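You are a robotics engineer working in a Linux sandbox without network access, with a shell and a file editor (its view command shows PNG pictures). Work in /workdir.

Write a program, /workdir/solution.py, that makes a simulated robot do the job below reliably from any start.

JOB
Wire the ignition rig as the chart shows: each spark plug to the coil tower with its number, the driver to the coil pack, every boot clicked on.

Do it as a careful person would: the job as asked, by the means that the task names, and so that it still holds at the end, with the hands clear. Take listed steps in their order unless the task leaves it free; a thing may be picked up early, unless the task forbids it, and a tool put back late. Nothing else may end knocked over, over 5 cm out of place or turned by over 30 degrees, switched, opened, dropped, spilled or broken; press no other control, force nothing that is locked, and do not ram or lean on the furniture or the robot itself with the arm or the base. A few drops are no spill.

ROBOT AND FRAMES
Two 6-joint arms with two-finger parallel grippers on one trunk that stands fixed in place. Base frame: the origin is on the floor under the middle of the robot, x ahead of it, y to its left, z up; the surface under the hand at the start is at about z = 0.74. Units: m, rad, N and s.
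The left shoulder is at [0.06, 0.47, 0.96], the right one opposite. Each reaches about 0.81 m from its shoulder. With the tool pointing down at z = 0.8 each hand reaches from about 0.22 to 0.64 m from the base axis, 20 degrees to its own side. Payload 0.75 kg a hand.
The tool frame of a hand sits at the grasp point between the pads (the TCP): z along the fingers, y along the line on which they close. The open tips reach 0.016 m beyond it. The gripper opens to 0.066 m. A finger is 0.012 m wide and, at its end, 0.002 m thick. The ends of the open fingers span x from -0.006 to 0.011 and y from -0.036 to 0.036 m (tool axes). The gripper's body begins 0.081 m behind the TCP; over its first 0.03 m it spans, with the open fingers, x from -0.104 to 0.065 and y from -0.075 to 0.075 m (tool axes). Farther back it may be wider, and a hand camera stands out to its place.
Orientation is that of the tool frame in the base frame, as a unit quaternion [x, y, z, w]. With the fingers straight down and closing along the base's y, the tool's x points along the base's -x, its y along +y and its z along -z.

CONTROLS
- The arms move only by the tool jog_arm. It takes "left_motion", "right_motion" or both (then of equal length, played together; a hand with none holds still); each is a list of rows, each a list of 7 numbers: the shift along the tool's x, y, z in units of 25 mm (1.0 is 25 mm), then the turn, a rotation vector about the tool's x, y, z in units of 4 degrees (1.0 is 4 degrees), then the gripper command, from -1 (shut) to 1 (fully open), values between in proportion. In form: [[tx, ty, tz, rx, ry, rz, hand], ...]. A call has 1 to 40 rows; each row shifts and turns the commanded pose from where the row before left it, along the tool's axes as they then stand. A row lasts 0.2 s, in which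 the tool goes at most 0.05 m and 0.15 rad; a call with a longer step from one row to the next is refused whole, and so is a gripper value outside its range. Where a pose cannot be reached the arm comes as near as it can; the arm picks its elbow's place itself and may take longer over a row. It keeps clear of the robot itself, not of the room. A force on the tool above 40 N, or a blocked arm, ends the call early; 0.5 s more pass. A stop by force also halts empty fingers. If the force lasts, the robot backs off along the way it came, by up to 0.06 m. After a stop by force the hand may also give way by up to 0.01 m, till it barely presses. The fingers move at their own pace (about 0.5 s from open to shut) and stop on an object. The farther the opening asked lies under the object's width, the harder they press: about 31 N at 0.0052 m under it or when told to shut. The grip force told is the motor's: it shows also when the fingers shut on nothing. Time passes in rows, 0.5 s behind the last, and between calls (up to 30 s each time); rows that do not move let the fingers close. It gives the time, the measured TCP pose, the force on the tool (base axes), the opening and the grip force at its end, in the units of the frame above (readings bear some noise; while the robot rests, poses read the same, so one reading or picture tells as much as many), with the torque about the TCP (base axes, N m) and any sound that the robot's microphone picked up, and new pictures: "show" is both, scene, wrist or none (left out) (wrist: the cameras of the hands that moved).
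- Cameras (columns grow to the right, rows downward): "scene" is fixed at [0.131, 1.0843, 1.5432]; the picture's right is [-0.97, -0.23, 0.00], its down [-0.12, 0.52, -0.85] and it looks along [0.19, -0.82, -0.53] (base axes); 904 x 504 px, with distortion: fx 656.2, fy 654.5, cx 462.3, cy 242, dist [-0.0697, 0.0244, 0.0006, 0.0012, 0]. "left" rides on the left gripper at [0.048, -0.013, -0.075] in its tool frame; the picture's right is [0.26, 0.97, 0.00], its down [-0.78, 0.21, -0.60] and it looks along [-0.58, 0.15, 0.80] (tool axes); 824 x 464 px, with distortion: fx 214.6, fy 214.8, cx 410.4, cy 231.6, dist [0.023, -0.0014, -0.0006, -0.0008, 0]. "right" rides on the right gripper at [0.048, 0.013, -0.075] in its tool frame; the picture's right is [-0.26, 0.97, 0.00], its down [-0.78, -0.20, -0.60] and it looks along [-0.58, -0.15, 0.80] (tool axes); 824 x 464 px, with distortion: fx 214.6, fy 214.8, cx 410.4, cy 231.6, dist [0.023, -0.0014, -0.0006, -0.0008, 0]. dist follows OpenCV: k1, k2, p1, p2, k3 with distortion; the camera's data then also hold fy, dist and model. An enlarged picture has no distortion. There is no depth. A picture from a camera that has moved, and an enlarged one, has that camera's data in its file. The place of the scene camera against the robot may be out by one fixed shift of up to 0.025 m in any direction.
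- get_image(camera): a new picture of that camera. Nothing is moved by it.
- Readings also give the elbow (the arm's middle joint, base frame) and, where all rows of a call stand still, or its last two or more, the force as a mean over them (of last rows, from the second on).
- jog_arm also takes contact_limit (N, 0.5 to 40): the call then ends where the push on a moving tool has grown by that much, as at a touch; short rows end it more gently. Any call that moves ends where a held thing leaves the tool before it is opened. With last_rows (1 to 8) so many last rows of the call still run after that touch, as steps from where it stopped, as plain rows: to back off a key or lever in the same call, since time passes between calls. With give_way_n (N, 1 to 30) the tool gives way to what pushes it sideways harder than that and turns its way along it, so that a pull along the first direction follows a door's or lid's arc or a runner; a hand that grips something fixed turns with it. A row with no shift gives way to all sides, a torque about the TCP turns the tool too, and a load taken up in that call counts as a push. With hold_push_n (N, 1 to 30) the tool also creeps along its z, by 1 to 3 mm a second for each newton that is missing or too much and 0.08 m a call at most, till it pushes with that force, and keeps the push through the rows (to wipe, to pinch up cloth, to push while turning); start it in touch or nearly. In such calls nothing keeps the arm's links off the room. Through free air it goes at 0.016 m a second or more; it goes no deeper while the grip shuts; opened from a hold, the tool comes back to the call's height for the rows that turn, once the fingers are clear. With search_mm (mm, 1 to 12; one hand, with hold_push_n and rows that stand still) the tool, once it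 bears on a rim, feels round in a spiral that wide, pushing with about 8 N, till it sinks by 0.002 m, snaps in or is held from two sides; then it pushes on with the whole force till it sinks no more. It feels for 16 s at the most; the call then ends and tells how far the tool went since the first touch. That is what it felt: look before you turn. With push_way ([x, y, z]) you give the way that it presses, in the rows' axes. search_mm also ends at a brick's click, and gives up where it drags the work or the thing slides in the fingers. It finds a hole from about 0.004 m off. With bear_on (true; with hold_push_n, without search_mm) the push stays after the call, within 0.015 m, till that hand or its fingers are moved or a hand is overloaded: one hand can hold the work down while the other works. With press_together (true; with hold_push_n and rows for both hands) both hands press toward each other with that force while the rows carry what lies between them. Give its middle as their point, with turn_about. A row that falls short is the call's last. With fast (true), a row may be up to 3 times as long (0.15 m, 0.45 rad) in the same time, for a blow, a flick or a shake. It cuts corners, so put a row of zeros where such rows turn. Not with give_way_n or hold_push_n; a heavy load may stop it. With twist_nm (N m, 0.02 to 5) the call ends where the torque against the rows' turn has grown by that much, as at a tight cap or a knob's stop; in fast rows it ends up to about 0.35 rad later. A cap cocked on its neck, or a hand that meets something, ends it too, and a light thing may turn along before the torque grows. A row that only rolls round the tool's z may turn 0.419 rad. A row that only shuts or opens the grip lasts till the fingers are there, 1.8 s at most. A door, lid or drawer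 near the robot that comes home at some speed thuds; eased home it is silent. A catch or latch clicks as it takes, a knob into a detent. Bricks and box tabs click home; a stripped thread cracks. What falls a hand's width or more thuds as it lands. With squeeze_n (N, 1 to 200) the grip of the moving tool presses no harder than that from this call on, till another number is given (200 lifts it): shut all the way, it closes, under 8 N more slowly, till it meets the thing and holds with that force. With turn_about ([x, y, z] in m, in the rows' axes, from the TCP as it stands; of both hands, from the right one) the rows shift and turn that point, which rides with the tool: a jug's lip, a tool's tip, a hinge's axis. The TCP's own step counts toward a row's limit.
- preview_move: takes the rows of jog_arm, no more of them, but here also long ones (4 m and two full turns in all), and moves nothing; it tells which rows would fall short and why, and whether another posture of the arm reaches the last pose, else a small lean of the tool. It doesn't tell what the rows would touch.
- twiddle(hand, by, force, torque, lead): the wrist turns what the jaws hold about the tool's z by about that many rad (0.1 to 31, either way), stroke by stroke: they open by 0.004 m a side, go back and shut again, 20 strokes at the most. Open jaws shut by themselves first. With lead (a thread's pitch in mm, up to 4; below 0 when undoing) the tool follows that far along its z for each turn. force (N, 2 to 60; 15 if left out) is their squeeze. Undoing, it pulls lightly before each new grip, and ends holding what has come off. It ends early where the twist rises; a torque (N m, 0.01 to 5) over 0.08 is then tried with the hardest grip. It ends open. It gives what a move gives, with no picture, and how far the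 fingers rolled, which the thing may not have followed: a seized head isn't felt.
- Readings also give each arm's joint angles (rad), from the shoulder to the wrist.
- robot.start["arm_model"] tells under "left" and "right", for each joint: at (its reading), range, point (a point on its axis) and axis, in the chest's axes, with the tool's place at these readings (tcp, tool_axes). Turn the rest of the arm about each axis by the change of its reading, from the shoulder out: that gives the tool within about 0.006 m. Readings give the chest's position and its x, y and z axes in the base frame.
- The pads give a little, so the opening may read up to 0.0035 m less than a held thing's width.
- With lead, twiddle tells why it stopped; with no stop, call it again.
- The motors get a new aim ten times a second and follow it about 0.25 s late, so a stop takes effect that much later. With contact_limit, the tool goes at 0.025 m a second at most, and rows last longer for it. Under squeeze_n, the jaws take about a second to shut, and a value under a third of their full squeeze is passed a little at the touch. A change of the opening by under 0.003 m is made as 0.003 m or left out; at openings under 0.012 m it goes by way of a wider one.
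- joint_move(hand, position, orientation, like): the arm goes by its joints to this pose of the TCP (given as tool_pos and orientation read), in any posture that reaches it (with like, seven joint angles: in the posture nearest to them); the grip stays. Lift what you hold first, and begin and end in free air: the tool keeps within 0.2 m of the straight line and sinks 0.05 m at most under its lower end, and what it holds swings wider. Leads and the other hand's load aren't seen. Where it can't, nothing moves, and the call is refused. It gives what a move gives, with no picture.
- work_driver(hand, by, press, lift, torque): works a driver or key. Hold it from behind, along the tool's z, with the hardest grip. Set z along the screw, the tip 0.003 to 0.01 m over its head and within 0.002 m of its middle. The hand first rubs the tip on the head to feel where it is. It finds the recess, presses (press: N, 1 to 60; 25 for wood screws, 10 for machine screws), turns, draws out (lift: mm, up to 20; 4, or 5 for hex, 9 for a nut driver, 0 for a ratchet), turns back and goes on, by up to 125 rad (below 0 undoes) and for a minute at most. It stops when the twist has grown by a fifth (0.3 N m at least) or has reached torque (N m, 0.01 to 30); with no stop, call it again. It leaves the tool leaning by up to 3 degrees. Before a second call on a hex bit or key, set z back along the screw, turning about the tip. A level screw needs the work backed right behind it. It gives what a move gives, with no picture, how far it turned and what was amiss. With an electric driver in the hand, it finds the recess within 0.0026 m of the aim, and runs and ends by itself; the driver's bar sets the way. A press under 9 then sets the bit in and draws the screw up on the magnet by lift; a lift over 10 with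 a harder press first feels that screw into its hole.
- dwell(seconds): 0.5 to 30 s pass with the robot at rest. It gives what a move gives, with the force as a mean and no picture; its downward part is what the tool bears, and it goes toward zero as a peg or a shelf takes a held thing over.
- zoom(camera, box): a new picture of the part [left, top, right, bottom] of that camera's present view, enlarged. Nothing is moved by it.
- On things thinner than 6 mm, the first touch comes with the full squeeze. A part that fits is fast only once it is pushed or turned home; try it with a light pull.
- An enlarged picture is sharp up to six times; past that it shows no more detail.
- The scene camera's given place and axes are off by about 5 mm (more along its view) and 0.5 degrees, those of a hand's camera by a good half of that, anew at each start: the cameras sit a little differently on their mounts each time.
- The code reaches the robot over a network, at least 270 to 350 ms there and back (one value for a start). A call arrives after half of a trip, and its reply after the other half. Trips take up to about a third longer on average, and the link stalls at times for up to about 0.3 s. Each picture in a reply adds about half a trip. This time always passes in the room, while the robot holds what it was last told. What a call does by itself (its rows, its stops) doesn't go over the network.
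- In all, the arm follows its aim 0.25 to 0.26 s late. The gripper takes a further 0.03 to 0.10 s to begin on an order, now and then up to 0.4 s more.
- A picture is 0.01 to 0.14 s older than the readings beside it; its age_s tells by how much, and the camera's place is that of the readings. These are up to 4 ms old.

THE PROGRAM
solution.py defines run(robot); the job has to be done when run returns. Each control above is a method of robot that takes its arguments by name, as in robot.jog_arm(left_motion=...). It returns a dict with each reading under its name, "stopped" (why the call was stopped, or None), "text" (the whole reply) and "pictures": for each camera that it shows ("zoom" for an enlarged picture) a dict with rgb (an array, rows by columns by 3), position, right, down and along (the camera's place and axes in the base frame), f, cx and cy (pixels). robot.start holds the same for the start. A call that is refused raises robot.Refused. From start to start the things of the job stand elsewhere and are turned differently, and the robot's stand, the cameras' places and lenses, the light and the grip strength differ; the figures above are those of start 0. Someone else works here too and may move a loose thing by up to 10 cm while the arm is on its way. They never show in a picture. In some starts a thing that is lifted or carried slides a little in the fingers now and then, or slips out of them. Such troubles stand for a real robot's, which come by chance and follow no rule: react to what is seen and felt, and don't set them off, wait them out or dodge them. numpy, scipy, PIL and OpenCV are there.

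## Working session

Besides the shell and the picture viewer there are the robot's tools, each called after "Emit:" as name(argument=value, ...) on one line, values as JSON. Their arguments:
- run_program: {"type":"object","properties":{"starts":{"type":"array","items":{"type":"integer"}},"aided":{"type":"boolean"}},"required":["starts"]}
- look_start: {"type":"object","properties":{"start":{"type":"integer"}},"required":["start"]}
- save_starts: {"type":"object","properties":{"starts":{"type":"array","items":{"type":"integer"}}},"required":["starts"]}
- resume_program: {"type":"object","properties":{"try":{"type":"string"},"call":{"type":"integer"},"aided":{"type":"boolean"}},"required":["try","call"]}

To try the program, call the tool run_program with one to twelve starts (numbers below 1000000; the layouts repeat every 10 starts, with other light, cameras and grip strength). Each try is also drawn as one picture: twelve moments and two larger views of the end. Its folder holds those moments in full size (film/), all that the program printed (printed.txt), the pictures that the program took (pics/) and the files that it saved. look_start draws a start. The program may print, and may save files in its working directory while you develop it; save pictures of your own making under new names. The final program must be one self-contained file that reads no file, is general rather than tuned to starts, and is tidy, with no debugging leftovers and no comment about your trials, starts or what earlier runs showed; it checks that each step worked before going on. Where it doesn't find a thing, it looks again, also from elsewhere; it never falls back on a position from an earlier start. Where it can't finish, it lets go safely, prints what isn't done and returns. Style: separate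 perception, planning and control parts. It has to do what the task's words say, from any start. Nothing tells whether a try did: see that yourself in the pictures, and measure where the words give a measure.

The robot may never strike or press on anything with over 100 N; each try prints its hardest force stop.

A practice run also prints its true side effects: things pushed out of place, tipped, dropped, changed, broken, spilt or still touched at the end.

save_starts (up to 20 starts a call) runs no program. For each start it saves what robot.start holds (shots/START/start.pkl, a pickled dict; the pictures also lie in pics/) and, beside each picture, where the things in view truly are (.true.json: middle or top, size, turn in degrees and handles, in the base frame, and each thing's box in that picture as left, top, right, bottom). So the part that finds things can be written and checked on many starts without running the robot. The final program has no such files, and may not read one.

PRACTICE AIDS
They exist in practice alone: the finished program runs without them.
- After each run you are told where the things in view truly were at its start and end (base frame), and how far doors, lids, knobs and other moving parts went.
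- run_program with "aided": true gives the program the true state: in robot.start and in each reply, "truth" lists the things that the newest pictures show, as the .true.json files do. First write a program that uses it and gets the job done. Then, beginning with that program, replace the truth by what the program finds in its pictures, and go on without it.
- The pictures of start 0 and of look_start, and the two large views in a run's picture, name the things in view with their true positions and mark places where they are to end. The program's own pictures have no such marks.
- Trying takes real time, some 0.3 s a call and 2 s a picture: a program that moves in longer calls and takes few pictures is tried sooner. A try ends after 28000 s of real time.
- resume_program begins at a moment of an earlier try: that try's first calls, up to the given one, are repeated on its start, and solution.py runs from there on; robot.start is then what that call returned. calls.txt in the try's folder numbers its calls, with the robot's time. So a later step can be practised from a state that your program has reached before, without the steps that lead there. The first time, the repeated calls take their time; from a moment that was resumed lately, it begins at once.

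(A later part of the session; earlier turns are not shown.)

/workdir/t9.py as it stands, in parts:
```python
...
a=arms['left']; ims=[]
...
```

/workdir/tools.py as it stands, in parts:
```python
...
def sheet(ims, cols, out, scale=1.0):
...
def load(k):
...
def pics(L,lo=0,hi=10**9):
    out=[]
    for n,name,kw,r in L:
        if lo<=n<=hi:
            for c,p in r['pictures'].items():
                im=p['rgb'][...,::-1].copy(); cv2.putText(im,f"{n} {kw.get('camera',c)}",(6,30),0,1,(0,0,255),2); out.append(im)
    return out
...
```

```bash
cd /workdir && cat src/d_fitting.py src/e_calibration.py
```

```text
# ======================================================================================
# Perception: fitting known shapes to a picture
# ======================================================================================


def sample(image, pixels):
    """Bilinear values of an image at pixels of any shape."""
    flat = np.asarray(pixels, np.float32).reshape(-1, 2)
    grid = np.zeros((-(-len(flat) // 1024) * 1024 + 1024, 2), np.float32)
    grid[:len(flat)] = flat
    values = cv2.remap(image, grid.reshape(-1, 1024, 2), None, cv2.INTER_LINEAR)
    return values.reshape(-1, *image.shape[2:])[:len(flat)].reshape(np.shape(pixels)[:-1] + image.shape[2:])


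class Colours:
    """The colour channels of a view in which the parts stand out."""

    def __init__(self, view):
        self.view = view
        self.r, self.g, self.b = cv2.split(cv2.GaussianBlur(view.rgb.astype(np.float32), (0, 0), 0.9))
        self.light = (self.r + self.g + self.b) / 3
        self.gradients = {}

    def gradient(self, channel):
        if channel not in self.gradients:
            plane = {LIGHT: self.light, DARK: -self.light, BLUE: np.maximum(self.b - self.r, 0),
                     YELLOW: np.maximum(np.minimum(self.r, self.g) - self.b, 0)}[channel]
            self.gradients[channel] = np.dstack([cv2.Scharr(plane, cv2.CV_32F, 1, 0),
                                                 cv2.Scharr(plane, cv2.CV_32F, 0, 1)]) / 32
        return self.gradients[channel]

    def mask(self, channel):
        r, g, b = self.r, self.g, self.b
        if channel == BLUE:
            return (b - r > 0.36 * b + 6) & (b - g > 0.2 * b + 2)
        return (g - b > 0.38 * g + 6) & (g > 0.68 * r) & (r > 0.8 * g)

    def brass_spots(self):
        """Middles and radii of the small round brass-coloured spots."""
        mask = ((self.r - self.b > 0.45 * self.r + 5) & (self.g > 0.5 * self.r)
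                & (self.g < 1.05 * self.r) & (self.r > 28))
        mask = cv2.morphologyEx(mask.astype(np.uint8), cv2.MORPH_CLOSE, np.ones((3, 3)))
        spots = []
        for contour in cv2.findContours(mask, cv2.RETR_EXTERNAL, cv2.CHAIN_APPROX_SIMPLE)[0]:
            hull = cv2.convexHull(contour)
            moments, radius = cv2.moments(hull), cv2.minEnclosingCircle(hull)[1]
            if moments["m00"] > max(6.0, 0.55 * np.pi * radius ** 2):
                spots.append([moments["m10"] / moments["m00"], moments["m01"] / moments["m00"],
                              np.sqrt(moments["m00"] / np.pi) + 0.4])
        spots = np.array(spots).reshape(-1, 3)
        return spots[self.view.inside(spots[:, :2], spots[:, 2:] + 1)]

    def edge_offsets(self, pixels, normals, channels, reach):
        """How far along each normal the matching edge lies; nan where there is none."""
        span = int(np.ceil(reach.max())) + 1
        steps = np.arange(-span, span + 1.0)
        lines = pixels[:, None] + normals[:, None] * steps[:, None]
        fall, across = np.zeros((2, *lines.shape[:2]))
        for channel in np.unique(channels):
            chosen = channels == channel
            side = normals[chosen, None] @ [[0, 1], [-1, 0]]
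            slope = sum(sample(self.gradient(channel), lines[chosen] + k * side) for k in (-1.5, 0, 1.5)) / 3
            fall[chosen] = -np.sum(slope * normals[chosen, None], axis=2)
            across[chosen] = np.abs(np.sum(slope * side, axis=2))
        peak = (fall >= np.roll(fall, 1, 1)) & (fall > np.roll(fall, -1, 1)) & (across < 0.45 * fall)
        peak &= (fall > 1.5 + 0.025 * sample(self.light, lines)) & (np.abs(steps) <= reach[:, None])
        peak &= self.view.inside(lines, 3)
        merit = peak * np.sqrt(np.abs(fall)) * np.exp(-0.7 * (steps / reach[:, None]) ** 2)
        row, best = np.arange(len(pixels)), merit.argmax(axis=1).clip(1, len(steps) - 2)
        before, at, after = (fall[row, best + k] for k in (-1, 0, 1))
        fine = 0.5 * (before - after) / np.minimum(before - 2 * at + after, -1e-6)
        return np.where(merit.max(axis=1) > 0, steps[best] + fine, np.nan)


@dataclass
class Fit:
    x: np.ndarray            # the fitted numbers
    information: np.ndarray  # what the picture alone says about them
    pull: np.ndarray         # information @ x of the picture alone
    outline: np.ndarray      # the outline samples in view
    matched: np.ndarray      # which of them lie on an edge
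    spots: int               # how many point marks agree
    surprise: float          # squared distance from the expected, in sigmas


def pixel_slopes(view, placing, x, points):
    """Pixels of model points and their derivatives by the fitted numbers."""
    pixels = view.pixels(placing(x)(points))
    moved = [view.pixels(placing(x + 1e-5 * step)(points)) for step in np.eye(len(x))]
    return pixels, (np.stack(moved, axis=-1) - pixels[..., None]) / 1e-5


def fit_shape(colours, placing, outline_of, x, spread, reaches, marks=None):
    """Fit a shape's outline to the picture's edges.

    placing(x) is the shape's frame in the camera's, with x expected at zero within the
    covariance spread. Edges are sought within each of the reaches (metres) in turn.
    marks are model points with the pixels at which they were seen.
    """
    view, prior = colours.view, np.linalg.inv(spread)
    mark_points, mark_pixels = marks if marks is not None else (np.zeros((0, 3)), np.zeros((0, 2)))
    for reach in reaches:
        place = placing(x)
        outline = outline_of(place)
        local = place(outline[:, :3])
        outline = outline[view.inside(view.pixels(local), 3) & (local[:, 2] > 0.02)]
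        if len(outline) < 6:
            return None
        points = outline[:, :3]
        pixels, scale = view.pixels(place(points)), view.f / place(points)[:, 2]
        normals = unit(view.pixels(place(points + 1e-4 * outline[:, 3:6])) - pixels) @ [[0, 1], [-1, 0]]
        outward = view.pixels(place(points + 1e-4 * outline[:, 6:9])) - pixels
        normals *= np.where(np.sum(normals * outward, axis=1) < 0, -1, 1)[:, None]
        window = np.maximum(reach * scale, 2.5)
        offsets = colours.edge_offsets(pixels, normals, outline[:, 9].astype(int), window)
        found = np.isfinite(offsets)
        targets = pixels + normals * np.nan_to_num(offsets)[:, None]
        noise = np.hypot(0.6, 0.00015 * scale)
        mark_noise = np.hypot(0.5, 0.0002 * view.f / place(mark_points)[:, 2])
        for softness in (1.0, 0.6, 0.35, 0.25):
            now, slopes = pixel_slopes(view, placing, x, np.vstack([points, mark_points]))
            miss = np.sum((targets - now[:len(points)]) * normals, axis=1)
            mark_miss = mark_pixels - now[len(points):]
            weight = found / (1 + (miss / np.maximum(softness * window, noise)) ** 2) ** 2 / noise ** 2
            mark_weight = 1 / (1 + (norm(mark_miss) / (12 * softness * mark_noise)) ** 2) / mark_noise ** 2
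            rows = np.vstack([np.einsum("ni,nij->nj", normals, slopes[:len(points)]),
                              slopes[len(points):].reshape(-1, len(x))])
            weighted = rows.T * np.r_[weight, np.repeat(mark_weight, 2)]
            information = weighted @ rows
            pull = weighted @ np.r_[miss, mark_miss.ravel()] + information @ x
            x = np.linalg.solve(information + prior, pull)
    return Fit(x, information, pull, outline, found & (np.abs(miss) < 1.6 * noise),
               int(np.sum(norm(mark_miss) < 4 * mark_noise)), float(x @ prior @ x))


def pair_brass_tips(colours, placing, spread):
    """The likeliest ways to pair brass spots with posts, each with its fitted numbers."""
    view, spots, zero = colours.view, colours.brass_spots(), np.zeros(len(spread))
    expected, slopes = pixel_slopes(view, placing, zero, BRASS)
    depth = placing(zero)(BRASS)[:, 2]
    radius = BRASS_RADIUS * view.f / np.maximum(depth, 0.02)
    fitting = (np.abs(np.log(spots[:, 2] / (radius[:, None] + 0.3))) < 0.4) & (depth[:, None] > 0.03)
    noise = np.eye(2) * (1.5 + 0.35 * radius[:, None, None]) ** 2

    def grow(first):
        x, cover, pairs, merit, free = zero, spread, [], 0.0, fitting.copy()
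        while free.any():
            miss = spots[:, :2] - (expected + slopes @ x)[:, None]
            inverse = np.linalg.inv(slopes @ cover @ slopes.transpose(0, 2, 1) + noise)
            cost = np.where(free, np.einsum("psi,pij,psj->ps", miss, inverse, miss), np.inf)
            post, spot = np.unravel_index(cost.argmin(), cost.shape) if pairs else first
            if cost[post, spot] > 14:
                break
            gain = cover @ slopes[post].T @ inverse[post]
            x, cover = x + gain @ miss[post, spot], cover - gain @ slopes[post] @ cover
            pairs.append((int(post), int(spot)))
            merit += 14 - cost[post, spot]
            free[post], free[:, spot] = False, False
        return tuple(sorted(pairs)), (merit, x)

    def settle(pairs):
        points, pixels = BRASS[[p for p, _ in pairs]], spots[[s for _, s in pairs], :2]
        x, prior = ways[pairs][1], np.linalg.inv(spread)
        for _ in range(4):
            now, rows = pixel_slopes(view, placing, x, points)
            rows = rows.reshape(-1, len(x))
            x = x + np.linalg.solve(rows.T @ rows + prior, rows.T @ (pixels - now).ravel() - prior @ x)
        return x, (points, pixels)

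    ways = dict(grow(first) for first in zip(*np.nonzero(fitting)))
    best = sorted((pairs for pairs in ways if pairs), key=lambda pairs: -ways[pairs][0])
    return [settle(pairs) for pairs in best[:5]]


def fit_rig(colours, placing, spread):
    """Find the rig near where placing expects it; None unless the picture bears it out."""
    outline_of = lambda place: rig_outline(place.inv().p)
    starts = pair_brass_tips(colours, placing, spread) + [(np.zeros(len(spread)), None)]
    fits = [fit_shape(colours, placing, outline_of, x, spread, (0.005, 0.003, 0.0015, 0.0007), marks)
            for x, marks in starts]
    merit = lambda fit: fit.matched.sum() + 6 * fit.spots - fit.surprise
    best = max((fit for fit in fits if fit), key=merit, default=None)
    return best if best and merit(best) >= 20 else None


def fit_boot(colours, kind, expected, spread, hidden=None, reaches=(0.004, 0.002, 0.001, 0.0006)):
    """Refine a boot's frame (in the view's outer axes); gives it with the fit."""
    to_camera = colours.view.frame.inv()

    def outline_of(place):
        outline = boot_outline(kind, place.inv().p)
        if hidden is not None:
            outline = outline[sample(hidden, colours.view.pixels(place(outline[:, :3]))) == 0]
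        return outline

    placing = lambda x: to_camera @ expected.moved(x[:3], x[3:])
    fit = fit_shape(colours, placing, outline_of, np.zeros(6), spread, reaches)
    return (expected.moved(fit.x[:3], fit.x[3:]), fit) if fit else (None, None)


# ======================================================================================
# Perception: where the rig, the hands and the cameras truly are
# ======================================================================================

HANDS = ("left", "right")
SIDE = {"left": 1, "right": -1}


def read_tool(reply, hand):
    return Frame(Rotation.from_quat(reply[hand + "_orientation"]).as_matrix(), reply[hand + "_tool_pos"])


def carried(lever):
    """How a shift and turn about one point moves a frame that lies at lever from it."""
    return np.block([[np.eye(3), np.cross(lever, np.eye(3))], [np.zeros((3, 3)), np.eye(3)]])


class Calibration:
    """Learns the rig's place and the errors of joints and cameras from sightings of the rig."""

    ARM_SIGMA = ([0.002] * 3 + [0.003] * 3                  # seat of the shoulder
                 + [0.025] * 3 + [0.08] * 3                 # zero of each joint
                 + [0.015] * 2                              # sag of shoulder and elbow
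                 + [0.0025] * 3 + [0.005] * 3)              # seat of the hand camera
    PARTS = {"rig": slice(0, 4), "scene": slice(4, 10), "left": slice(10, 30), "right": slice(30, 50)}
    SIGMA = np.array([0.04, 0.04, 0.012, 0.12] + [0.016] * 3 + [0.009] * 3 + ARM_SIGMA * 2)
    LEFT_OVER = np.diag([0.0005] * 3 + [0.003] * 3) ** 2

    def __init__(self, start):
        chest = Frame(np.array(start["chest axes"], float).T, start["chest position"])
        self.kinematics = {h: Kinematics(start["arm_model"][h], chest) for h in HANDS}
        self.mounts = {h: self.kinematics[h].tool.inv() @ View(start["pictures"][h]).frame for h in HANDS}
        self.scene = View(start["pictures"]["scene"]).frame
        self.begin(Frame())

    def begin(self, rough_rig):
        self.rough_rig, self.sightings = rough_rig, []
        self.values, self.cover = np.zeros(len(self.SIGMA)), np.diag(self.SIGMA ** 2)

    @property
    def rig(self):
        return self.rough_rig.moved(self.values[:3], Z * self.values[3])

    def mount(self, hand):
        errors = self.values[self.PARTS[hand]]
        return self.mounts[hand].moved(errors[14:17], errors[17:20])

    def _seat(self, hand):
        errors, shoulder = self.values[self.PARTS[hand]], Frame(p=self.kinematics[hand].points[1])
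        return shoulder.moved(errors[:3], errors[3:6]) @ shoulder.inv()

    @staticmethod
    def _sag(q):
        """Rough shares of the arm's weight on shoulder and elbow, as columns by joint."""
        sag = np.zeros((6, 2))
        sag[1, 0], sag[2, 1] = np.sin(q[1]) - 0.6, np.sin(q[1] + q[2]) - 0.9
        return sag

    def true_joints(self, hand, q):
        errors = self.values[self.PARTS[hand]]
        return q + errors[6:12] + self._sag(q) @ errors[12:14]

    def tool(self, hand, q):
        """The tool's true frame, in the rig's, at these joint readings."""
        return self.rig.inv() @ self._seat(hand) @ self.kinematics[hand].forward(self.true_joints(hand, q))

    def joints(self, hand, tool, near):
        """The joint readings at which the tool truly has this frame, or None."""
        goal = self._seat(hand).inv() @ self.rig @ tool
        true = self.kinematics[hand].inverse(goal, self.true_joints(hand, near))
        if true is None:
            return None
        q = 2 * true - self.true_joints(hand, true)
        return q + true - self.true_joints(hand, q)

    def camera(self, name, q):
        """A camera's true frame in the rig's."""
        if name == "scene":
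            errors = self.values[self.PARTS[name]]
            return self.rig.inv() @ self.scene.moved(errors[:3], errors[3:])
        return self.tool(name, q) @ self.mount(name)

    def _slopes(self, name, q):
        rig = self.rig
        eye = rig(self.camera(name, q).p)
        slopes = np.zeros((6, len(self.values)))
        slopes[:, :4] = -carried(eye - rig.p)[:, [0, 1, 2, 5]]
        if name == "scene":
            slopes[:, self.PARTS[name]] = np.eye(6)
        else:
            tool, jacobian = self.kinematics[name].jacobian(self.true_joints(name, q))
            joints = carried(eye - tool.p) @ jacobian
            slopes[:, self.PARTS[name]] = np.hstack([carried(eye - self.kinematics[name].points[1]), joints,
                                                     joints @ self._sag(q), np.kron(np.eye(2), tool.R)])
        return np.kron(np.eye(2), rig.R.T) @ slopes

    def sight(self, name, q, colours):
        """Fit the rig in a picture and learn from it; gives the camera's frame or None."""
        expected, slopes = self.camera(name, q), self._slopes(name, q)
        spread = slopes @ self.cover @ slopes.T + 4 * self.LEFT_OVER
        fit = fit_rig(colours, lambda x: expected.moved(x[:3], x[3:]).inv(), spread)
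        if fit is None or fit.surprise > 40:
            return None
        seen = expected.moved(fit.x[:3], fit.x[3:])
        if fit.matched.sum() >= 60 and fit.spots >= 1:
            weight = np.linalg.inv(np.linalg.inv(fit.information / 9 + np.eye(6)) + self.LEFT_OVER)
            self.sightings.append((name, q, seen, weight))
            self._solve()
        return seen

    def _solve(self):
        for _ in range(3):
            normal, pull = np.diag(self.SIGMA ** -2.0), -self.values / self.SIGMA ** 2
            for name, q, seen, weight in self.sightings:
                slopes, miss = self._slopes(name, q), self.camera(name, q).to(seen)
                normal, pull = normal + slopes.T @ weight @ slopes, pull + slopes.T @ weight @ miss
            self.cover = np.linalg.inv(normal)
            self.values = self.values + self.cover @ pull

    def sightings_by(self, name):
        return sum(sighting[0] == name for sighting in self.sightings)


def rough_rig_frame(view, bench_z):
    """The rig's frame as the red engine cover shows it, or None."""
    colours = Colours(view)
    red = (colours.r > 1.8 * colours.g + 8) & (colours.r > 1.8 * colours.b + 8)
    red = cv2.morphologyEx(red.astype(np.uint8), cv2.MORPH_CLOSE, np.ones((7, 7)))
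    count, labels = cv2.connectedComponents(red)
    for label in np.argsort(-np.bincount(labels.ravel())[1:])[:5] + 1:
        pixels = np.argwhere(labels == label)[:, ::-1]
        points = view.on_level(pixels, bench_z + 0.108)[:, :2]
        corners = cv2.boxPoints(cv2.minAreaRect((points * 1000).astype(np.float32))) / 1000
        short, long = sorted((corners[1] - corners[0], corners[2] - corners[1]), key=norm)
        if 0.22 < norm(long) < 0.33 and 0.04 < norm(short) < 0.12:
            left = np.r_[unit(long) * np.sign(long[1]), 0]
            cover = Frame(np.column_stack([np.cross(left, Z), left, Z]), [*corners.mean(axis=0), bench_z])
            return cover @ Frame(p=(-0.108, -0.205, -BENCH_Z))
    return None
```

```bash
cd /workdir && cat src/m_arm.py exp.py tools.py devlog.py
```

```text
# ======================================================================================
# Control: arms and cameras
# ======================================================================================

FULL_OPENING = 0.066


class StepFailed(Exception):
    """A step did not work out; the message says which."""


class Arm:
    """Moves one arm to true poses in the rig's frame, allowing for its joints' friction."""

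    def __init__(self, robot, hand, calibration):
        self.robot, self.hand, self.calibration = robot, hand, calibration
        self.kinematics = calibration.kinematics[hand]
        self.lag_rising = np.array([0.003, 0.012, 0.010, 0.004, 0.004, 0.004])
        self.lag_falling = -np.array([0.003, 0.024, 0.012, 0.004, 0.004, 0.004])
        self.opening = FULL_OPENING
        self.heard = ""
        self.take(robot.start)
        self.aim = self.q.copy()
        self.trim = np.zeros(6)

    def take(self, reply):
        """Take over the readings of a reply."""
        q = np.array(reply[self.hand + "_joint angles"], float)[Kinematics.MOVING]
        tool, jacobian = self.kinematics.jacobian(q)
        weighted = jacobian.T * np.repeat([50.0, 0.5], 3)
        miss = tool.to(read_tool(reply, self.hand))
        self.q = q + np.linalg.solve(weighted @ jacobian + np.eye(6), weighted @ miss)
        self.width = reply[self.hand + "_grip_width"]
        self.force = self.calibration.rig.R.T @ reply[self.hand + "_wrist_force"]

    @property
    def tool(self):
        """The tool's true frame, trimmed by the latest close look at the rig."""
        return self.calibration.tool(self.hand, self.q).moved(self.trim[:3], self.trim[3:])

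    def solve(self, tool, near=None):
        """Joint readings within their ranges for a true tool frame, or None."""
        untrimmed = tool.moved(-self.trim[:3], -self.trim[3:])
        q = self.calibration.joints(self.hand, untrimmed, self.q if near is None else near)
        return q if q is not None and self.kinematics.margin(q).min() > 0.02 else None

    def line_to(self, goals, step):
        """Joint readings along straight lines through the goals."""
        path, tool = [self.q], self.tool
        for goal in goals:
            way = tool.to(goal)
            count = int(np.ceil(max(norm(way[:3]) / step, norm(way[3:]) / (4 * step), 1e-6)))
            for share in np.arange(1, count + 1) / count:
                q = self.solve(tool.moved(way[:3] * share, way[3:] * share), path[-1])
                if q is not None:
                    path.append(q)
                elif share == 1:
                    raise StepFailed(f"the {self.hand} arm does not reach")
            tool = goal
        return path

    def move(self, *goals, step=0.03, rest=0):
        self.follow(self.line_to(goals, step), rest)

    def follow(self, path, rest=0):
        """Run along a joint path, aiming ahead by what each joint trails in its direction."""
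        lag, aims = self.aim - self.q, []
        for before, q in zip(path, path[1:]):
            change = q - before
            lag = np.where(change > 6e-4, self.lag_rising, np.where(change < -6e-4, self.lag_falling, lag))
            aims.append(q + lag)
        stopped = self.send(aims, rest)
        if stopped:
            raise StepFailed(f"the {self.hand} arm was stopped: {stopped}")
        lag = np.clip(self.aim - self.q, -0.04, 0.04)
        share = np.where(np.abs(change) > 0.004, 0.7, 0.4)
        self.lag_rising += (change > 6e-4) * share * (lag - self.lag_rising)
        self.lag_falling += (change < -6e-4) * share * (lag - self.lag_falling)

    def send(self, aims, rest=0):
        """Command the motors through these joint aims; gives why it stopped, or None."""
        rows, grip = [], 2 * self.opening / FULL_OPENING - 1
        for aim in aims:
            way = self.kinematics.forward(self.aim).to(self.kinematics.forward(aim))
            count = int(max(norm(way[:3]) / 0.042, norm(way[3:]) / 0.13, np.abs(aim - self.aim).max() / 0.2)) + 1
            frames = [self.kinematics.forward(q) for q in np.linspace(self.aim, aim, count + 1)]
            for before, after in zip(frames, frames[1:]):
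                local = before.inv() @ after
                rows.append([*(local.p / 0.025).tolist(), *(np.degrees(rotvec(local.R)) / 4).tolist(), grip])
            self.aim = aim
        rows += [[0.0] * 6 + [grip]] * rest
        for first in range(0, len(rows), 40):
            reply = self.robot.jog_arm(**{self.hand + "_motion": rows[first:first + 40]})
            self.take(reply)
            self.heard += reply["text"]
            if reply["stopped"]:
                self.aim = self.q.copy()
                return reply["stopped"]
        return None

    def settle(self, goal, within=0.0008, tries=4):
        """Correct what is left after a move."""
        for _ in range(tries):
            if norm(goal.p - self.tool.p) < within:
                break
            self.move(goal)

    def set_opening(self, opening):
        self.opening = opening
        self.send([], rest=3)


class Cameras:
    """Takes pictures whose frames are given in the rig's frame."""

    def __init__(self, robot, calibration, arms):
        self.robot, self.calibration, self.arms = robot, calibration, arms
        self.lenses = robot.start["pictures"]

    def frame(self, name):
        if name == "scene":
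            return self.calibration.camera(name, None)
        return self.arms[name].tool @ self.calibration.mount(name)

    def look(self, name, points, margin=0.0):
        """An enlarged picture that just holds these points."""
        lens = self.lenses[name]
        size = np.array(lens["rgb"].shape[1::-1], float)
        local = self.frame(name).inv()(np.atleast_2d(points))
        flat = local[:, :2] / np.maximum(local[:, 2:], 0.02)
        square = np.minimum(np.sum(flat ** 2, axis=1, keepdims=True), 5.0)
        k1, k2 = lens["dist"][:2] if lens.get("dist") is not None else (0.0, 0.0)
        pixels = (lens["cx"], lens["cy"]) + lens["f"] * flat * (1 + k1 * square + k2 * square ** 2)
        border = margin * lens["f"] / np.maximum(local[:, 2:], 0.02)
        low, high = (pixels - border).min(axis=0).clip(0, size), (pixels + border).max(axis=0).clip(0, size)
        half = size / 2 * np.clip(((high - low) / size).max(), 1 / 6, 1)
        middle = np.clip((low + high) / 2, half, size - half)
        box = np.rint(np.r_[middle - half, middle + half]).astype(int).tolist()
        view = View(self.robot.zoom(camera=name, box=box)["pictures"]["zoom"])
        if name in self.arms:
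            arm = self.arms[name]
            q = arm.kinematics.inverse(view.frame @ self.calibration.mounts[name].inv(), arm.q)
            arm.q = arm.q if q is None else q
        view.frame = self.frame(name)
        return view

    def sight_rig(self, name, points, margin=0.02):
        """Look at a part of the rig and set the camera's frame right by it; the view or None."""
        view, arm = self.look(name, points, margin), self.arms.get(name)
        seen = self.calibration.sight(name, arm.q if arm else None, Colours(view))
        if seen is None:
            return None
        view.frame = seen
        if arm:
            arm.trim = self.calibration.tool(name, arm.q).to(seen @ self.calibration.mount(name).inv())
        return view
DOWN=np.diag([-1.,1,-1])
def ori(pitch,yaw=0,roll=0): return Rotation.from_euler('ZXY',[yaw,roll,-pitch],degrees=True).as_matrix()@DOWN
np.set_printoptions(precision=1,suppress=True,linewidth=200)
def setup(robot):
    cal=Calibration(robot.start); arms={h:Arm(robot,h,cal) for h in HANDS}; cams=Cameras(robot,cal,arms)
    for h,a in arms.items():
        s=SIDE[h]; a.move(Frame(ori(0),[.36,.35*s,1.02]),Frame(ori(0,20*s),[.34,.58*s,.92]))
    r=robot.get_image(camera='scene')
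    rough=rough_rig_frame(View(r['pictures']['scene']),0.74); print('rough',rough.p*1e3,np.degrees(rotvec(rough.R)))
    cal.begin(rough)
    print(cams.sight_rig('scene',TIPS,0.06) is not None, cal.rig.p*1e3,np.degrees(rotvec(cal.rig.R)))
    for h,a in arms.items():
        s=SIDE[h]; y0=0.13 if s>0 else -0.11
        a.move(Frame(ori(0),[-.16,.35*s,.22]))
        for p,o in [((-.07,y0,.22),(0,0,0)),((-.06,y0-.06*s,.12),(30,0,-20*s)),((-.06,y0+.12*s,.12),(20,-35*s,0)),((-.03,y0+.06*s,.14),(0,70*s,0)),((-.05,y0+.1*s,.08),(35,0,0))]:
            a.trim[:]=0
            a.move(Frame(ori(*o),p),rest=1)
            v=cams.sight_rig(h,[(0,p[1]-p[2]-.04,0),(0,p[1]+p[2]+.04,0),(.05,p[1],.04),(.03,p[1],-.05)])
            print(h,v is not None,a.trim*1e3,cal.values[cal.PARTS[h]]*1e3)
        a.trim[:]=0
        a.move(Frame(ori(0),[-.16,.35*s,.15]))
    print(cal.rig.p*1e3,np.degrees(rotvec(cal.rig.R)),cal.values[4:10]*1e3)
    return cal,arms,cams,r['truth']
def run(robot):
    robot=_Logged(robot)
    cal,arms,cams,truth=setup(robot)
    if isinstance(truth,dict): print(list(truth)); truth=truth.get('things') or truth['scene']
    boots=[t for t in truth if t['name']=='blue lead boot' and t['centre'][1]>0]
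    b=max(boots,key=lambda t:t['centre'][0]); a=arms['left']; kind=PLUG_LEAD
    R=rot(Z*np.radians((b['yaw']+90)%180))
    boot=cal.rig.inv()@Frame(R,np.array(b['centre'])+R[:,0]*.023)
    G=Frame(ori(30),[-.018,0,0])@Frame(p=[0,0,-.010])
    a.opening=0.04
    for up in(0.07,0.03):
        a.move((boot@G).moved([0,0,up]),rest=1)
        v=cams.look('left',boot([[0,0,0],[-.046,0,0]]),.03)
        nb,fit=fit_boot(Colours(v),kind,boot,np.diag([.005]*3+[.1]*3)**2)
        print('boot',boot.p*1e3,nb.p*1e3,nb.R[:,0]*57,fit.matched.sum(),len(fit.matched))
        boot=Frame(rot(Z*np.arctan2(nb.R[1,0],nb.R[0,0])),nb.p)
    a.move((boot@G).moved([0,0,.012]),step=.01); print(a.tool.to(boot@G)*1e3,a.force)
    a.move(boot@G,step=.006); print(a.tool.to(boot@G)*1e3,a.force)
    cams.look('left',boot([[0,0,0],[-.046,0,0]]),.02)
    a.set_opening(0); print('width',a.width,a.tool.to(boot@G)*1e3)
    held=G.inv()
    def inhand(held):
        v=cams.look('left',(a.tool@held)([[0,0,0],[-.046,0,0]]),.015); v.frame=cal.mount('left')
        nb,fit=fit_boot(Colours(v),kind,held,np.diag([.004]*3+[.1]*3)**2)
        print(robot.n,'held',nb.p*1e3,nb.R[:,0]*57.3,fit.matched.sum(),len(fit.matched),'nominal',G.inv().p*1e3,a.width); return nb
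    held=inhand(held)
    a.move(a.tool.moved([0,0,.08])); held=inhand(held); robot.get_image(camera='scene')
    post=3
    for p in[(-.05,0,.04),(-.05,0,0),(-.03,0,0),(-.008,0,0)]:
        goal=Frame(p=TIPS[post]+p)@held.inv()
        a.move(goal,step=.03 if p[2] else .008,rest=1); print(a.tool.to(goal)*1e3,a.force)
        v=cams.sight_rig('left',TIPS[post]+[(0,-.07,0),(0,.07,0),(.05,0,.04),(.03,0,-.05)]); print(robot.n,v is not None,a.trim*1e3)
        held=inhand(held); robot.get_image(camera='scene')
    a.settle(Frame(p=TIPS[post]+p)@held.inv())
    cams.look('scene',TIPS[post],.04)
    q0=a.q.copy(); aim0=a.aim.copy(); t0=a.tool
    for k in range(1,22):
        q=a.solve(t0.moved([.002*k,0,0])); a.heard=''
        st=a.send([aim0+q-q0])
        print(k*2,((a.tool@held).p-TIPS[post])*1e3,t0.to(a.tool)[3:]*57.3,a.force,(a.aim-a.q)*1e3,st,[l for l in a.heard.split('\n') if 'click' in l or 'sound' in l])
        if st or 'click' in a.heard: break
    print(a.heard)
    held=inhand(held); cams.look('scene',TIPS[post],.04)
    v=cams.sight_rig('left',TIPS[post]+[(0,-.07,0),(0,.07,0),(.05,0,.04),(.03,0,-.05)]); print(robot.n,v is not None,a.trim*1e3,((a.tool@held).p-TIPS[post])*1e3)
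    a.send([a.q]); a.set_opening(.032); a.move(a.tool@Frame(p=[0,0,-.06])); cams.look('left',TIPS[post],.04); cams.look('scene',TIPS[post],.04)
    a.move(Frame(ori(0),[-.16,.45,.15])); robot.get_image(camera='scene')
import cv2, numpy as np
def sheet(ims, cols, out, scale=1.0):
    ims=[cv2.imread(i) if isinstance(i,str) else i for i in ims]
    ims=[cv2.resize(i,None,fx=scale,fy=scale,interpolation=cv2.INTER_AREA if scale<1 else cv2.INTER_CUBIC) if scale!=1 else i for i in ims]
    h=max(i.shape[0] for i in ims); w=max(i.shape[1] for i in ims)
    rows=(len(ims)+cols-1)//cols
    S=np.zeros((rows*h,cols*w,3),np.uint8)
    for k,i in enumerate(ims):
        r,c=divmod(k,cols); S[r*h:r*h+i.shape[0],c*w:c*w+i.shape[1]]=i
    cv2.imwrite(out,S)
import pickle,glob
def rundir(k):
    k=str(k).split(':')
    return sorted(glob.glob(f'/workdir/runs/{int(k[0]):03d}_'+('*start'+k[1] if len(k)>1 else '*')))[0]
class Pic(dict):
    def __missing__(s,k):
        if k=='rgb': return cv2.imdecode(np.frombuffer(s['jpg'],np.uint8),1)[...,::-1].copy()
        raise KeyError(k)
def load(k):
    out=[]
    with open(rundir(k)+'/log.pkl','rb') as f:
        while True:
            try: e=pickle.load(f)
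            except Exception: break
            e[3]['pictures']={c:Pic(p) for c,p in e[3]['pictures'].items()}
            out.append(e)
    return out
np.set_printoptions(precision=2,suppress=True,linewidth=200)
def lib(g):
    import os
    for f in sorted(glob.glob('/workdir/src/*.py')): exec(compile(open(f).read(),f,'exec'),g)
def draw_fit(view,place,fit,im=None):
    im=view.rgb[...,::-1].copy() if im is None else im
    if fit:
        for p,m in zip(view.pixels(place(fit.outline[:,:3])),fit.matched): cv2.circle(im,(int(p[0]*8),int(p[1]*8)),12,(0,255,0) if m else (0,0,255),-1,cv2.LINE_AA,3)
    return im
def pics(L,lo=0,hi=10**9):
    out=[]
    for n,name,kw,r in L:
        if lo<=n<=hi:
            for c,p in r['pictures'].items():
                im=p['rgb'][...,::-1].copy(); cv2.putText(im,f"{n} {kw.get('camera',c)}",(6,30),0,1,(0,0,255),2); out.append(im)
    return out
class Replay:
    """feeds a logged run back to the program (open loop)"""
    class Refused(Exception): pass
    def __init__(s,k):
        s.L=load(k); s.n=0; s.start=s.L[0][3]
    def __getattr__(s,name):
        def call(**kw):
            s.n+=1; e=s.L[s.n]; assert e[1]==name,(s.n,e[1],name); return e[3]
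        return call
import pickle as _pk, cv2 as _cv
class _Logged:
    def __init__(s, robot):
        s._r=robot; s.start=robot.start; s.Refused=robot.Refused; s._f=open('log.pkl','wb'); s.n=0; s._put('start',{},robot.start)
    def _put(s,name,kw,r):
        d={k:v for k,v in r.items() if k!='pictures'}
        d['pictures']={c:{**{k:v for k,v in p.items() if k!='rgb'},'jpg':_cv.imencode('.jpg',p['rgb'][...,::-1],[_cv.IMWRITE_JPEG_QUALITY,97,_cv.IMWRITE_JPEG_SAMPLING_FACTOR,_cv.IMWRITE_JPEG_SAMPLING_FACTOR_444])[1].tobytes()} for c,p in (r.get('pictures') or {}).items()}
        _pk.dump((s.n,name,kw,d),s._f); s._f.flush()
    def __getattr__(s,name):
        def call(**kw):
            r=getattr(s._r,name)(**kw); s.n+=1; s._put(name,kw,r); return r
        return call
```

```bash
cd /workdir && ls runs runs/005* && cat runs/005*/calls.txt | tail -50 && cat runs/005*/printed.txt | tail -60 | cut -c1-220
```

```text
runs:
002_start9
003_start12
003_start2
004_start9
005_start12

runs/005_start12:
calls.txt
film
film.png
log.pkl
pics
printed.txt
solution.py
36 68.7 s jog_arm
37 69.0 s zoom
38 70.6 s jog_arm
39 70.9 s zoom
40 71.4 s get_image
41 74.9 s jog_arm
42 75.2 s zoom
43 75.7 s zoom
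44 76.2 s get_image
45 78.3 s jog_arm
46 78.6 s zoom
47 79.1 s zoom
48 79.6 s get_image
49 81.3 s jog_arm
50 81.6 s zoom
51 82.1 s zoom
52 82.6 s get_image
53 84.4 s jog_arm
54 84.7 s zoom
55 85.2 s zoom
56 85.6 s get_image
57 86.8 s jog_arm
58 87.8 s jog_arm
59 88.9 s jog_arm
60 89.9 s jog_arm
61 90.2 s zoom
62 91.4 s jog_arm
63 92.4 s jog_arm
64 93.4 s jog_arm
65 94.4 s jog_arm
66 95.4 s jog_arm
67 96.5 s jog_arm
68 97.5 s jog_arm
69 98.4 s jog_arm
70 99.4 s jog_arm
71 100.4 s jog_arm
72 101.5 s jog_arm
73 102.5 s jog_arm
74 103.4 s jog_arm
75 104.6 s jog_arm
76 104.9 s zoom
77 105.3 s zoom
78 105.8 s zoom
79 107.0 s jog_arm
80 108.4 s jog_arm
81 109.8 s jog_arm
82 110.1 s zoom
83 110.5 s zoom
84 114.5 s jog_arm
85 114.8 s get_image
right True [-0.4  0.4  0.2 -2.1 -5.6 -0.2] [  0.7   0.2   0.   -1.2  -1.    0.1   4.    4.5   0.7 -54.4  25.2  33.7  -1.9  -3.6   2.7  -0.1  -1.   -2.5   0.3   0.3]
right True [ 0.2 -0.   0.1 -0.1  0.8  0.7] [  0.7   0.2   0.1  -1.2  -1.    0.1   4.4   4.3   1.  -54.5  25.5  34.2  -1.6  -2.9   2.8  -0.1  -0.9  -2.7   0.4   0.3]
[493.9 -17.9 791.1] [ 0.   0.  -0.7] [-11.2  -5.5 -18.2  -4.3   6.1  -9.3]
boot [-31.9 412.5 -42.1] [-16.6 406.6 -43.4] [20.6 53.  -3.7] 10 76
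boot [-16.6 406.6 -43.4] [-15.4 398.9 -41.6] [22.2 52.5 -1.6] 13 78
[  2.9  -0.2 -11.2  -6.3  -4.9   1.4] [-0.9  0.5  4.1]
[-1.5  3.1 -1.6  5.7  6.9  2.5] [-11.7   5.    5.7]
width 0.0175 [-3.1  3.7 -1.6  9.7 14.5  1.9]
37 held [-18.7   0.7  17. ] [-49.3   3.   29. ] 10 72 nominal [-15.6   0.   19. ] 0.0175
39 held [-21.6   2.4  17.7] [-51.6   4.1  24.6] 56 80 nominal [-15.6   0.   19. ] 0.0175
[ -3.1  -5.    1.8  -9.9  10.1 -12.2] [-8.8 14.6  1.9]
42 True [-0.6 -0.2 -0.5 -0.4  2.2  0.3]
43 held [-21.    2.4  16.9] [-51.    4.7  25.7] 53 78 nominal [-15.6   0.   19. ] 0.0175
[-2.3 -0.8 -2.7 -7.6  9.4  9.6] [-8.6 16.7  2.9]
46 True [-0.3  0.5 -0.6 -2.   5.   0.1]
47 held [-18.9   1.9  15.1] [-50.1   5.9  27.2] 28 79 nominal [-15.6   0.   19. ] 0.0175
[-1.4  0.5  0.8 -3.   4.2  0.3] [-10.3  15.1   2.6]
50 True [-0.7  0.7 -0.8 -1.7  4.5  0.1]
51 held [-18.8   1.1  15.2] [-49.8   4.8  27.9] 33 77 nominal [-15.6   0.   19. ] 0.0175
[ 0.4 -1.5  0.1 -2.9 -4.7  2. ] [-10.8  16.    3.1]
54 True [-1.3  0.6 -0.8  2.   3.6  2.5]
55 held [-20.1   1.8  16.5] [-50.8   5.1  26. ] 18 78 nominal [-15.6   0.   19. ] 0.0175
2 [-7.9 -0.2 -0.6] [-0.  -0.1 -0. ] [ 4.5 -6.7 -4.9] [ -0.4 -33.7   8.8  -3.5  -4.3  -0.8] None []
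4 [-7.8 -0.2 -0.4] [-0.  -0.  -0.1] [-1.4  1.  -4.4] [ -3.2 -28.8  -0.2  -3.   -2.3  -5.2] None []
6 [-6.2  0.8  0.1] [ 0.  -0.  -0.1] [-4.7  5.6 -3.6] [ -2.8 -24.2  -7.7  -1.9  -0.1  -5.8] None []
8 [-2.7 -1.8  5. ] [-0.4 -0.1 -0.3] [-6.8 10.3 -3.1] [ -2.  -19.9   3.   -7.8  -3.6   5.1] None []
10 [-1.9 -1.8  6.1] [-0.6  0.2 -0.1] [-11.2  15.2  -2.7] [ -2.  -16.    1.8 -14.7  -6.7   6.3] None []
12 [-0.8 -2.6  8. ] [-0.7  0.2 -0.1] [-12.3  14.9  -1.9] [ -3.9 -11.2  -0.7 -16.   -7.3   4.6] None []
14 [-0.4 -3.3  8.7] [-0.9  0.3 -0.1] [-17.6  21.2  -1.5] [ -5.6  -7.2  -4.5 -20.3  -7.1   4.3] None []
16 [ 0.1 -3.7  9.1] [-0.9  0.5  0. ] [-20.1  22.9  -0.7] [ -7.6  -5.   -6.3 -23.3  -9.4   2. ] None []
18 [ 0.9 -3.7  9.3] [-0.9  0.5  0.2] [-23.6  23.5   0.3] [ -9.1  -3.7  -7.5 -25.3 -12.8  -0.9] None []
20 [ 1.8 -4.1  9.5] [-1.   0.6  0.4] [-25.5  24.5   2.6] [-10.6  -2.7  -8.3 -27.9 -14.6  -3.1] None []
22 [ 2.1 -3.9  9. ] [-0.9  0.7  0.4] [-26.   25.5   2. ] [-12.7   0.2 -15.4 -27.7 -14.2  -7.3] None []
24 [ 3.7 -3.9  8.7] [-0.8  0.8  0.3] [-24.8  25.    3.2] [-13.2  -0.2 -15.9 -28.  -15.2  -5.7] None []
26 [ 6.4 -3.7  8. ] [-0.8  0.8  0.4] [-28.   27.3   2.9] [-11.8  -2.9 -12.8 -28.5 -15.5  -4.8] None []
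28 [ 6.4 -3.1  8.1] [-0.7  0.9  0.6] [-2.8  1.9  1.6] [0. 0. 0. 0. 0. 0.] stopped in row 1 (left hand): the force on the tool passed its limit at 40 N (the readings are from after the stop); the commanded pose is now the
time_s: 104.6
left_tool_pos: [0.4831, 0.0865, 0.8114]
left_orientation: [0.15, 0.939, 0.22, 0.219]
left_wrist_force: [-2.8, 1.9, 1.6]
left_torque: [-0.09, -0.19, -0.08]
left_grip_width: 0.0163
left_gripper_force: 27.3
left_joint angles: [0.944, 0.96, 0.0, 0.988, -0.663, 1.271, 0.855]
left_elbow: [0.224, 0.243, 1.0832]
right_tool_pos: [0.327, -0.3571, 0.9465]
right_orientation: [0.006, 0.999, 0.034, 0.007]
right_wrist_force: [-2.9, -2.3, -2.0]
right_torque: [0.17, -0.14, 0.0]
right_grip_width: 0.066
right_gripper_force: 0.0
right_joint angles: [0.36, -0.173, 0.0, 2.155, 0.065, 1.122, 0.344]
right_elbow: [0.067, -0.467, 1.266]
left joints allow a turn about the tool's z of: [3.84, -2.094]
chest position: [-0.0002, -0.0002, 0.9598]
chest axes: [[1.0, 0.0, 0.0002], [0.0, 1.0, 0.0], [-0.0002, 0.0, 1.0]]
stops so far: 1, the hardest at 40 N
stopped in row 1 (left hand): the force on the tool passed its limit at 40 N (the readings are from after the stop); the commanded pose is now the measured one
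76 held [-20.3   2.4  18.2] [-50.8   5.7  25.8] 11 79 nominal [-15.6   0.   19. ] 0.0163
78 True [-1.1  0.7 -0.7 -0.3  3.3  2.1] [ 7.1 -1.9  6.7]
```

View /workdir/start0/pics/000_scene.png

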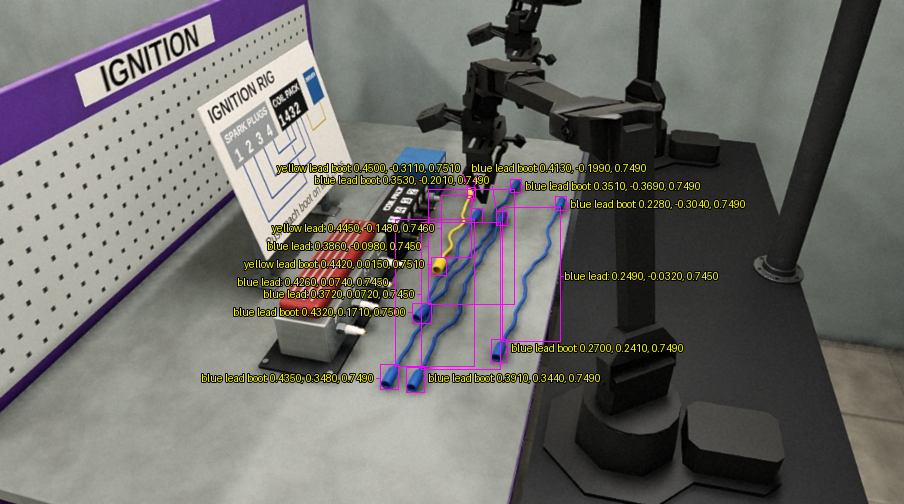

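```bash
cd /workdir && cat t9.py && python -c "
from tools import *
L=load('5')
ims=[i for n in (33,35,37,39,54,55,76,82) for i in pics(L,n,n)]
sheet(ims,2,'view/a.png',0.9)
"
```

```text
from tools import *
lib(globals()); exec(open('exp.py').read())
import io,contextlib
R=Replay(5)
with contextlib.redirect_stdout(io.StringIO()): cal,arms,cams,truth=setup(R)
a=arms['left']; ims=[]
G=Frame(ori(30),[-.018,0,0])@Frame(p=[0,0,-.010])
for n in(30,32,35,39,51,76,82):
    v=View(R.L[n][3]['pictures']['zoom']); m=max(i for i in range(n) if R.L[i][1]=='jog_arm'); a.take(R.L[m][3]); v.frame=cams.frame('left')
    b=Frame(rot(Z*np.pi/2),[-.032,.4125,-.042]) if n<36 else a.tool@G.inv() if n<80 else Frame(p=[.011,.1,0])
    for rep in range(3): b,fit=fit_boot(Colours(v),PLUG_LEAD,b,np.diag([.002]*3+[.03]*3)**2)
    print(n,b.p*1e3,b.R[:,0]*57.3,fit.matched.sum(),'held',(a.tool.inv()@b).p*1e3,(a.tool.inv()@b).R[:,0]*57.3)
    ims.append(draw_fit(v,v.frame.inv()@b,fit)[:,200:650])
ims.append(R.L[-1][3]['pictures']['scene']['rgb'][150:380,250:475,::-1].repeat(2,0).repeat(2,1))
sheet(ims,4,'view/a.jpg')
```

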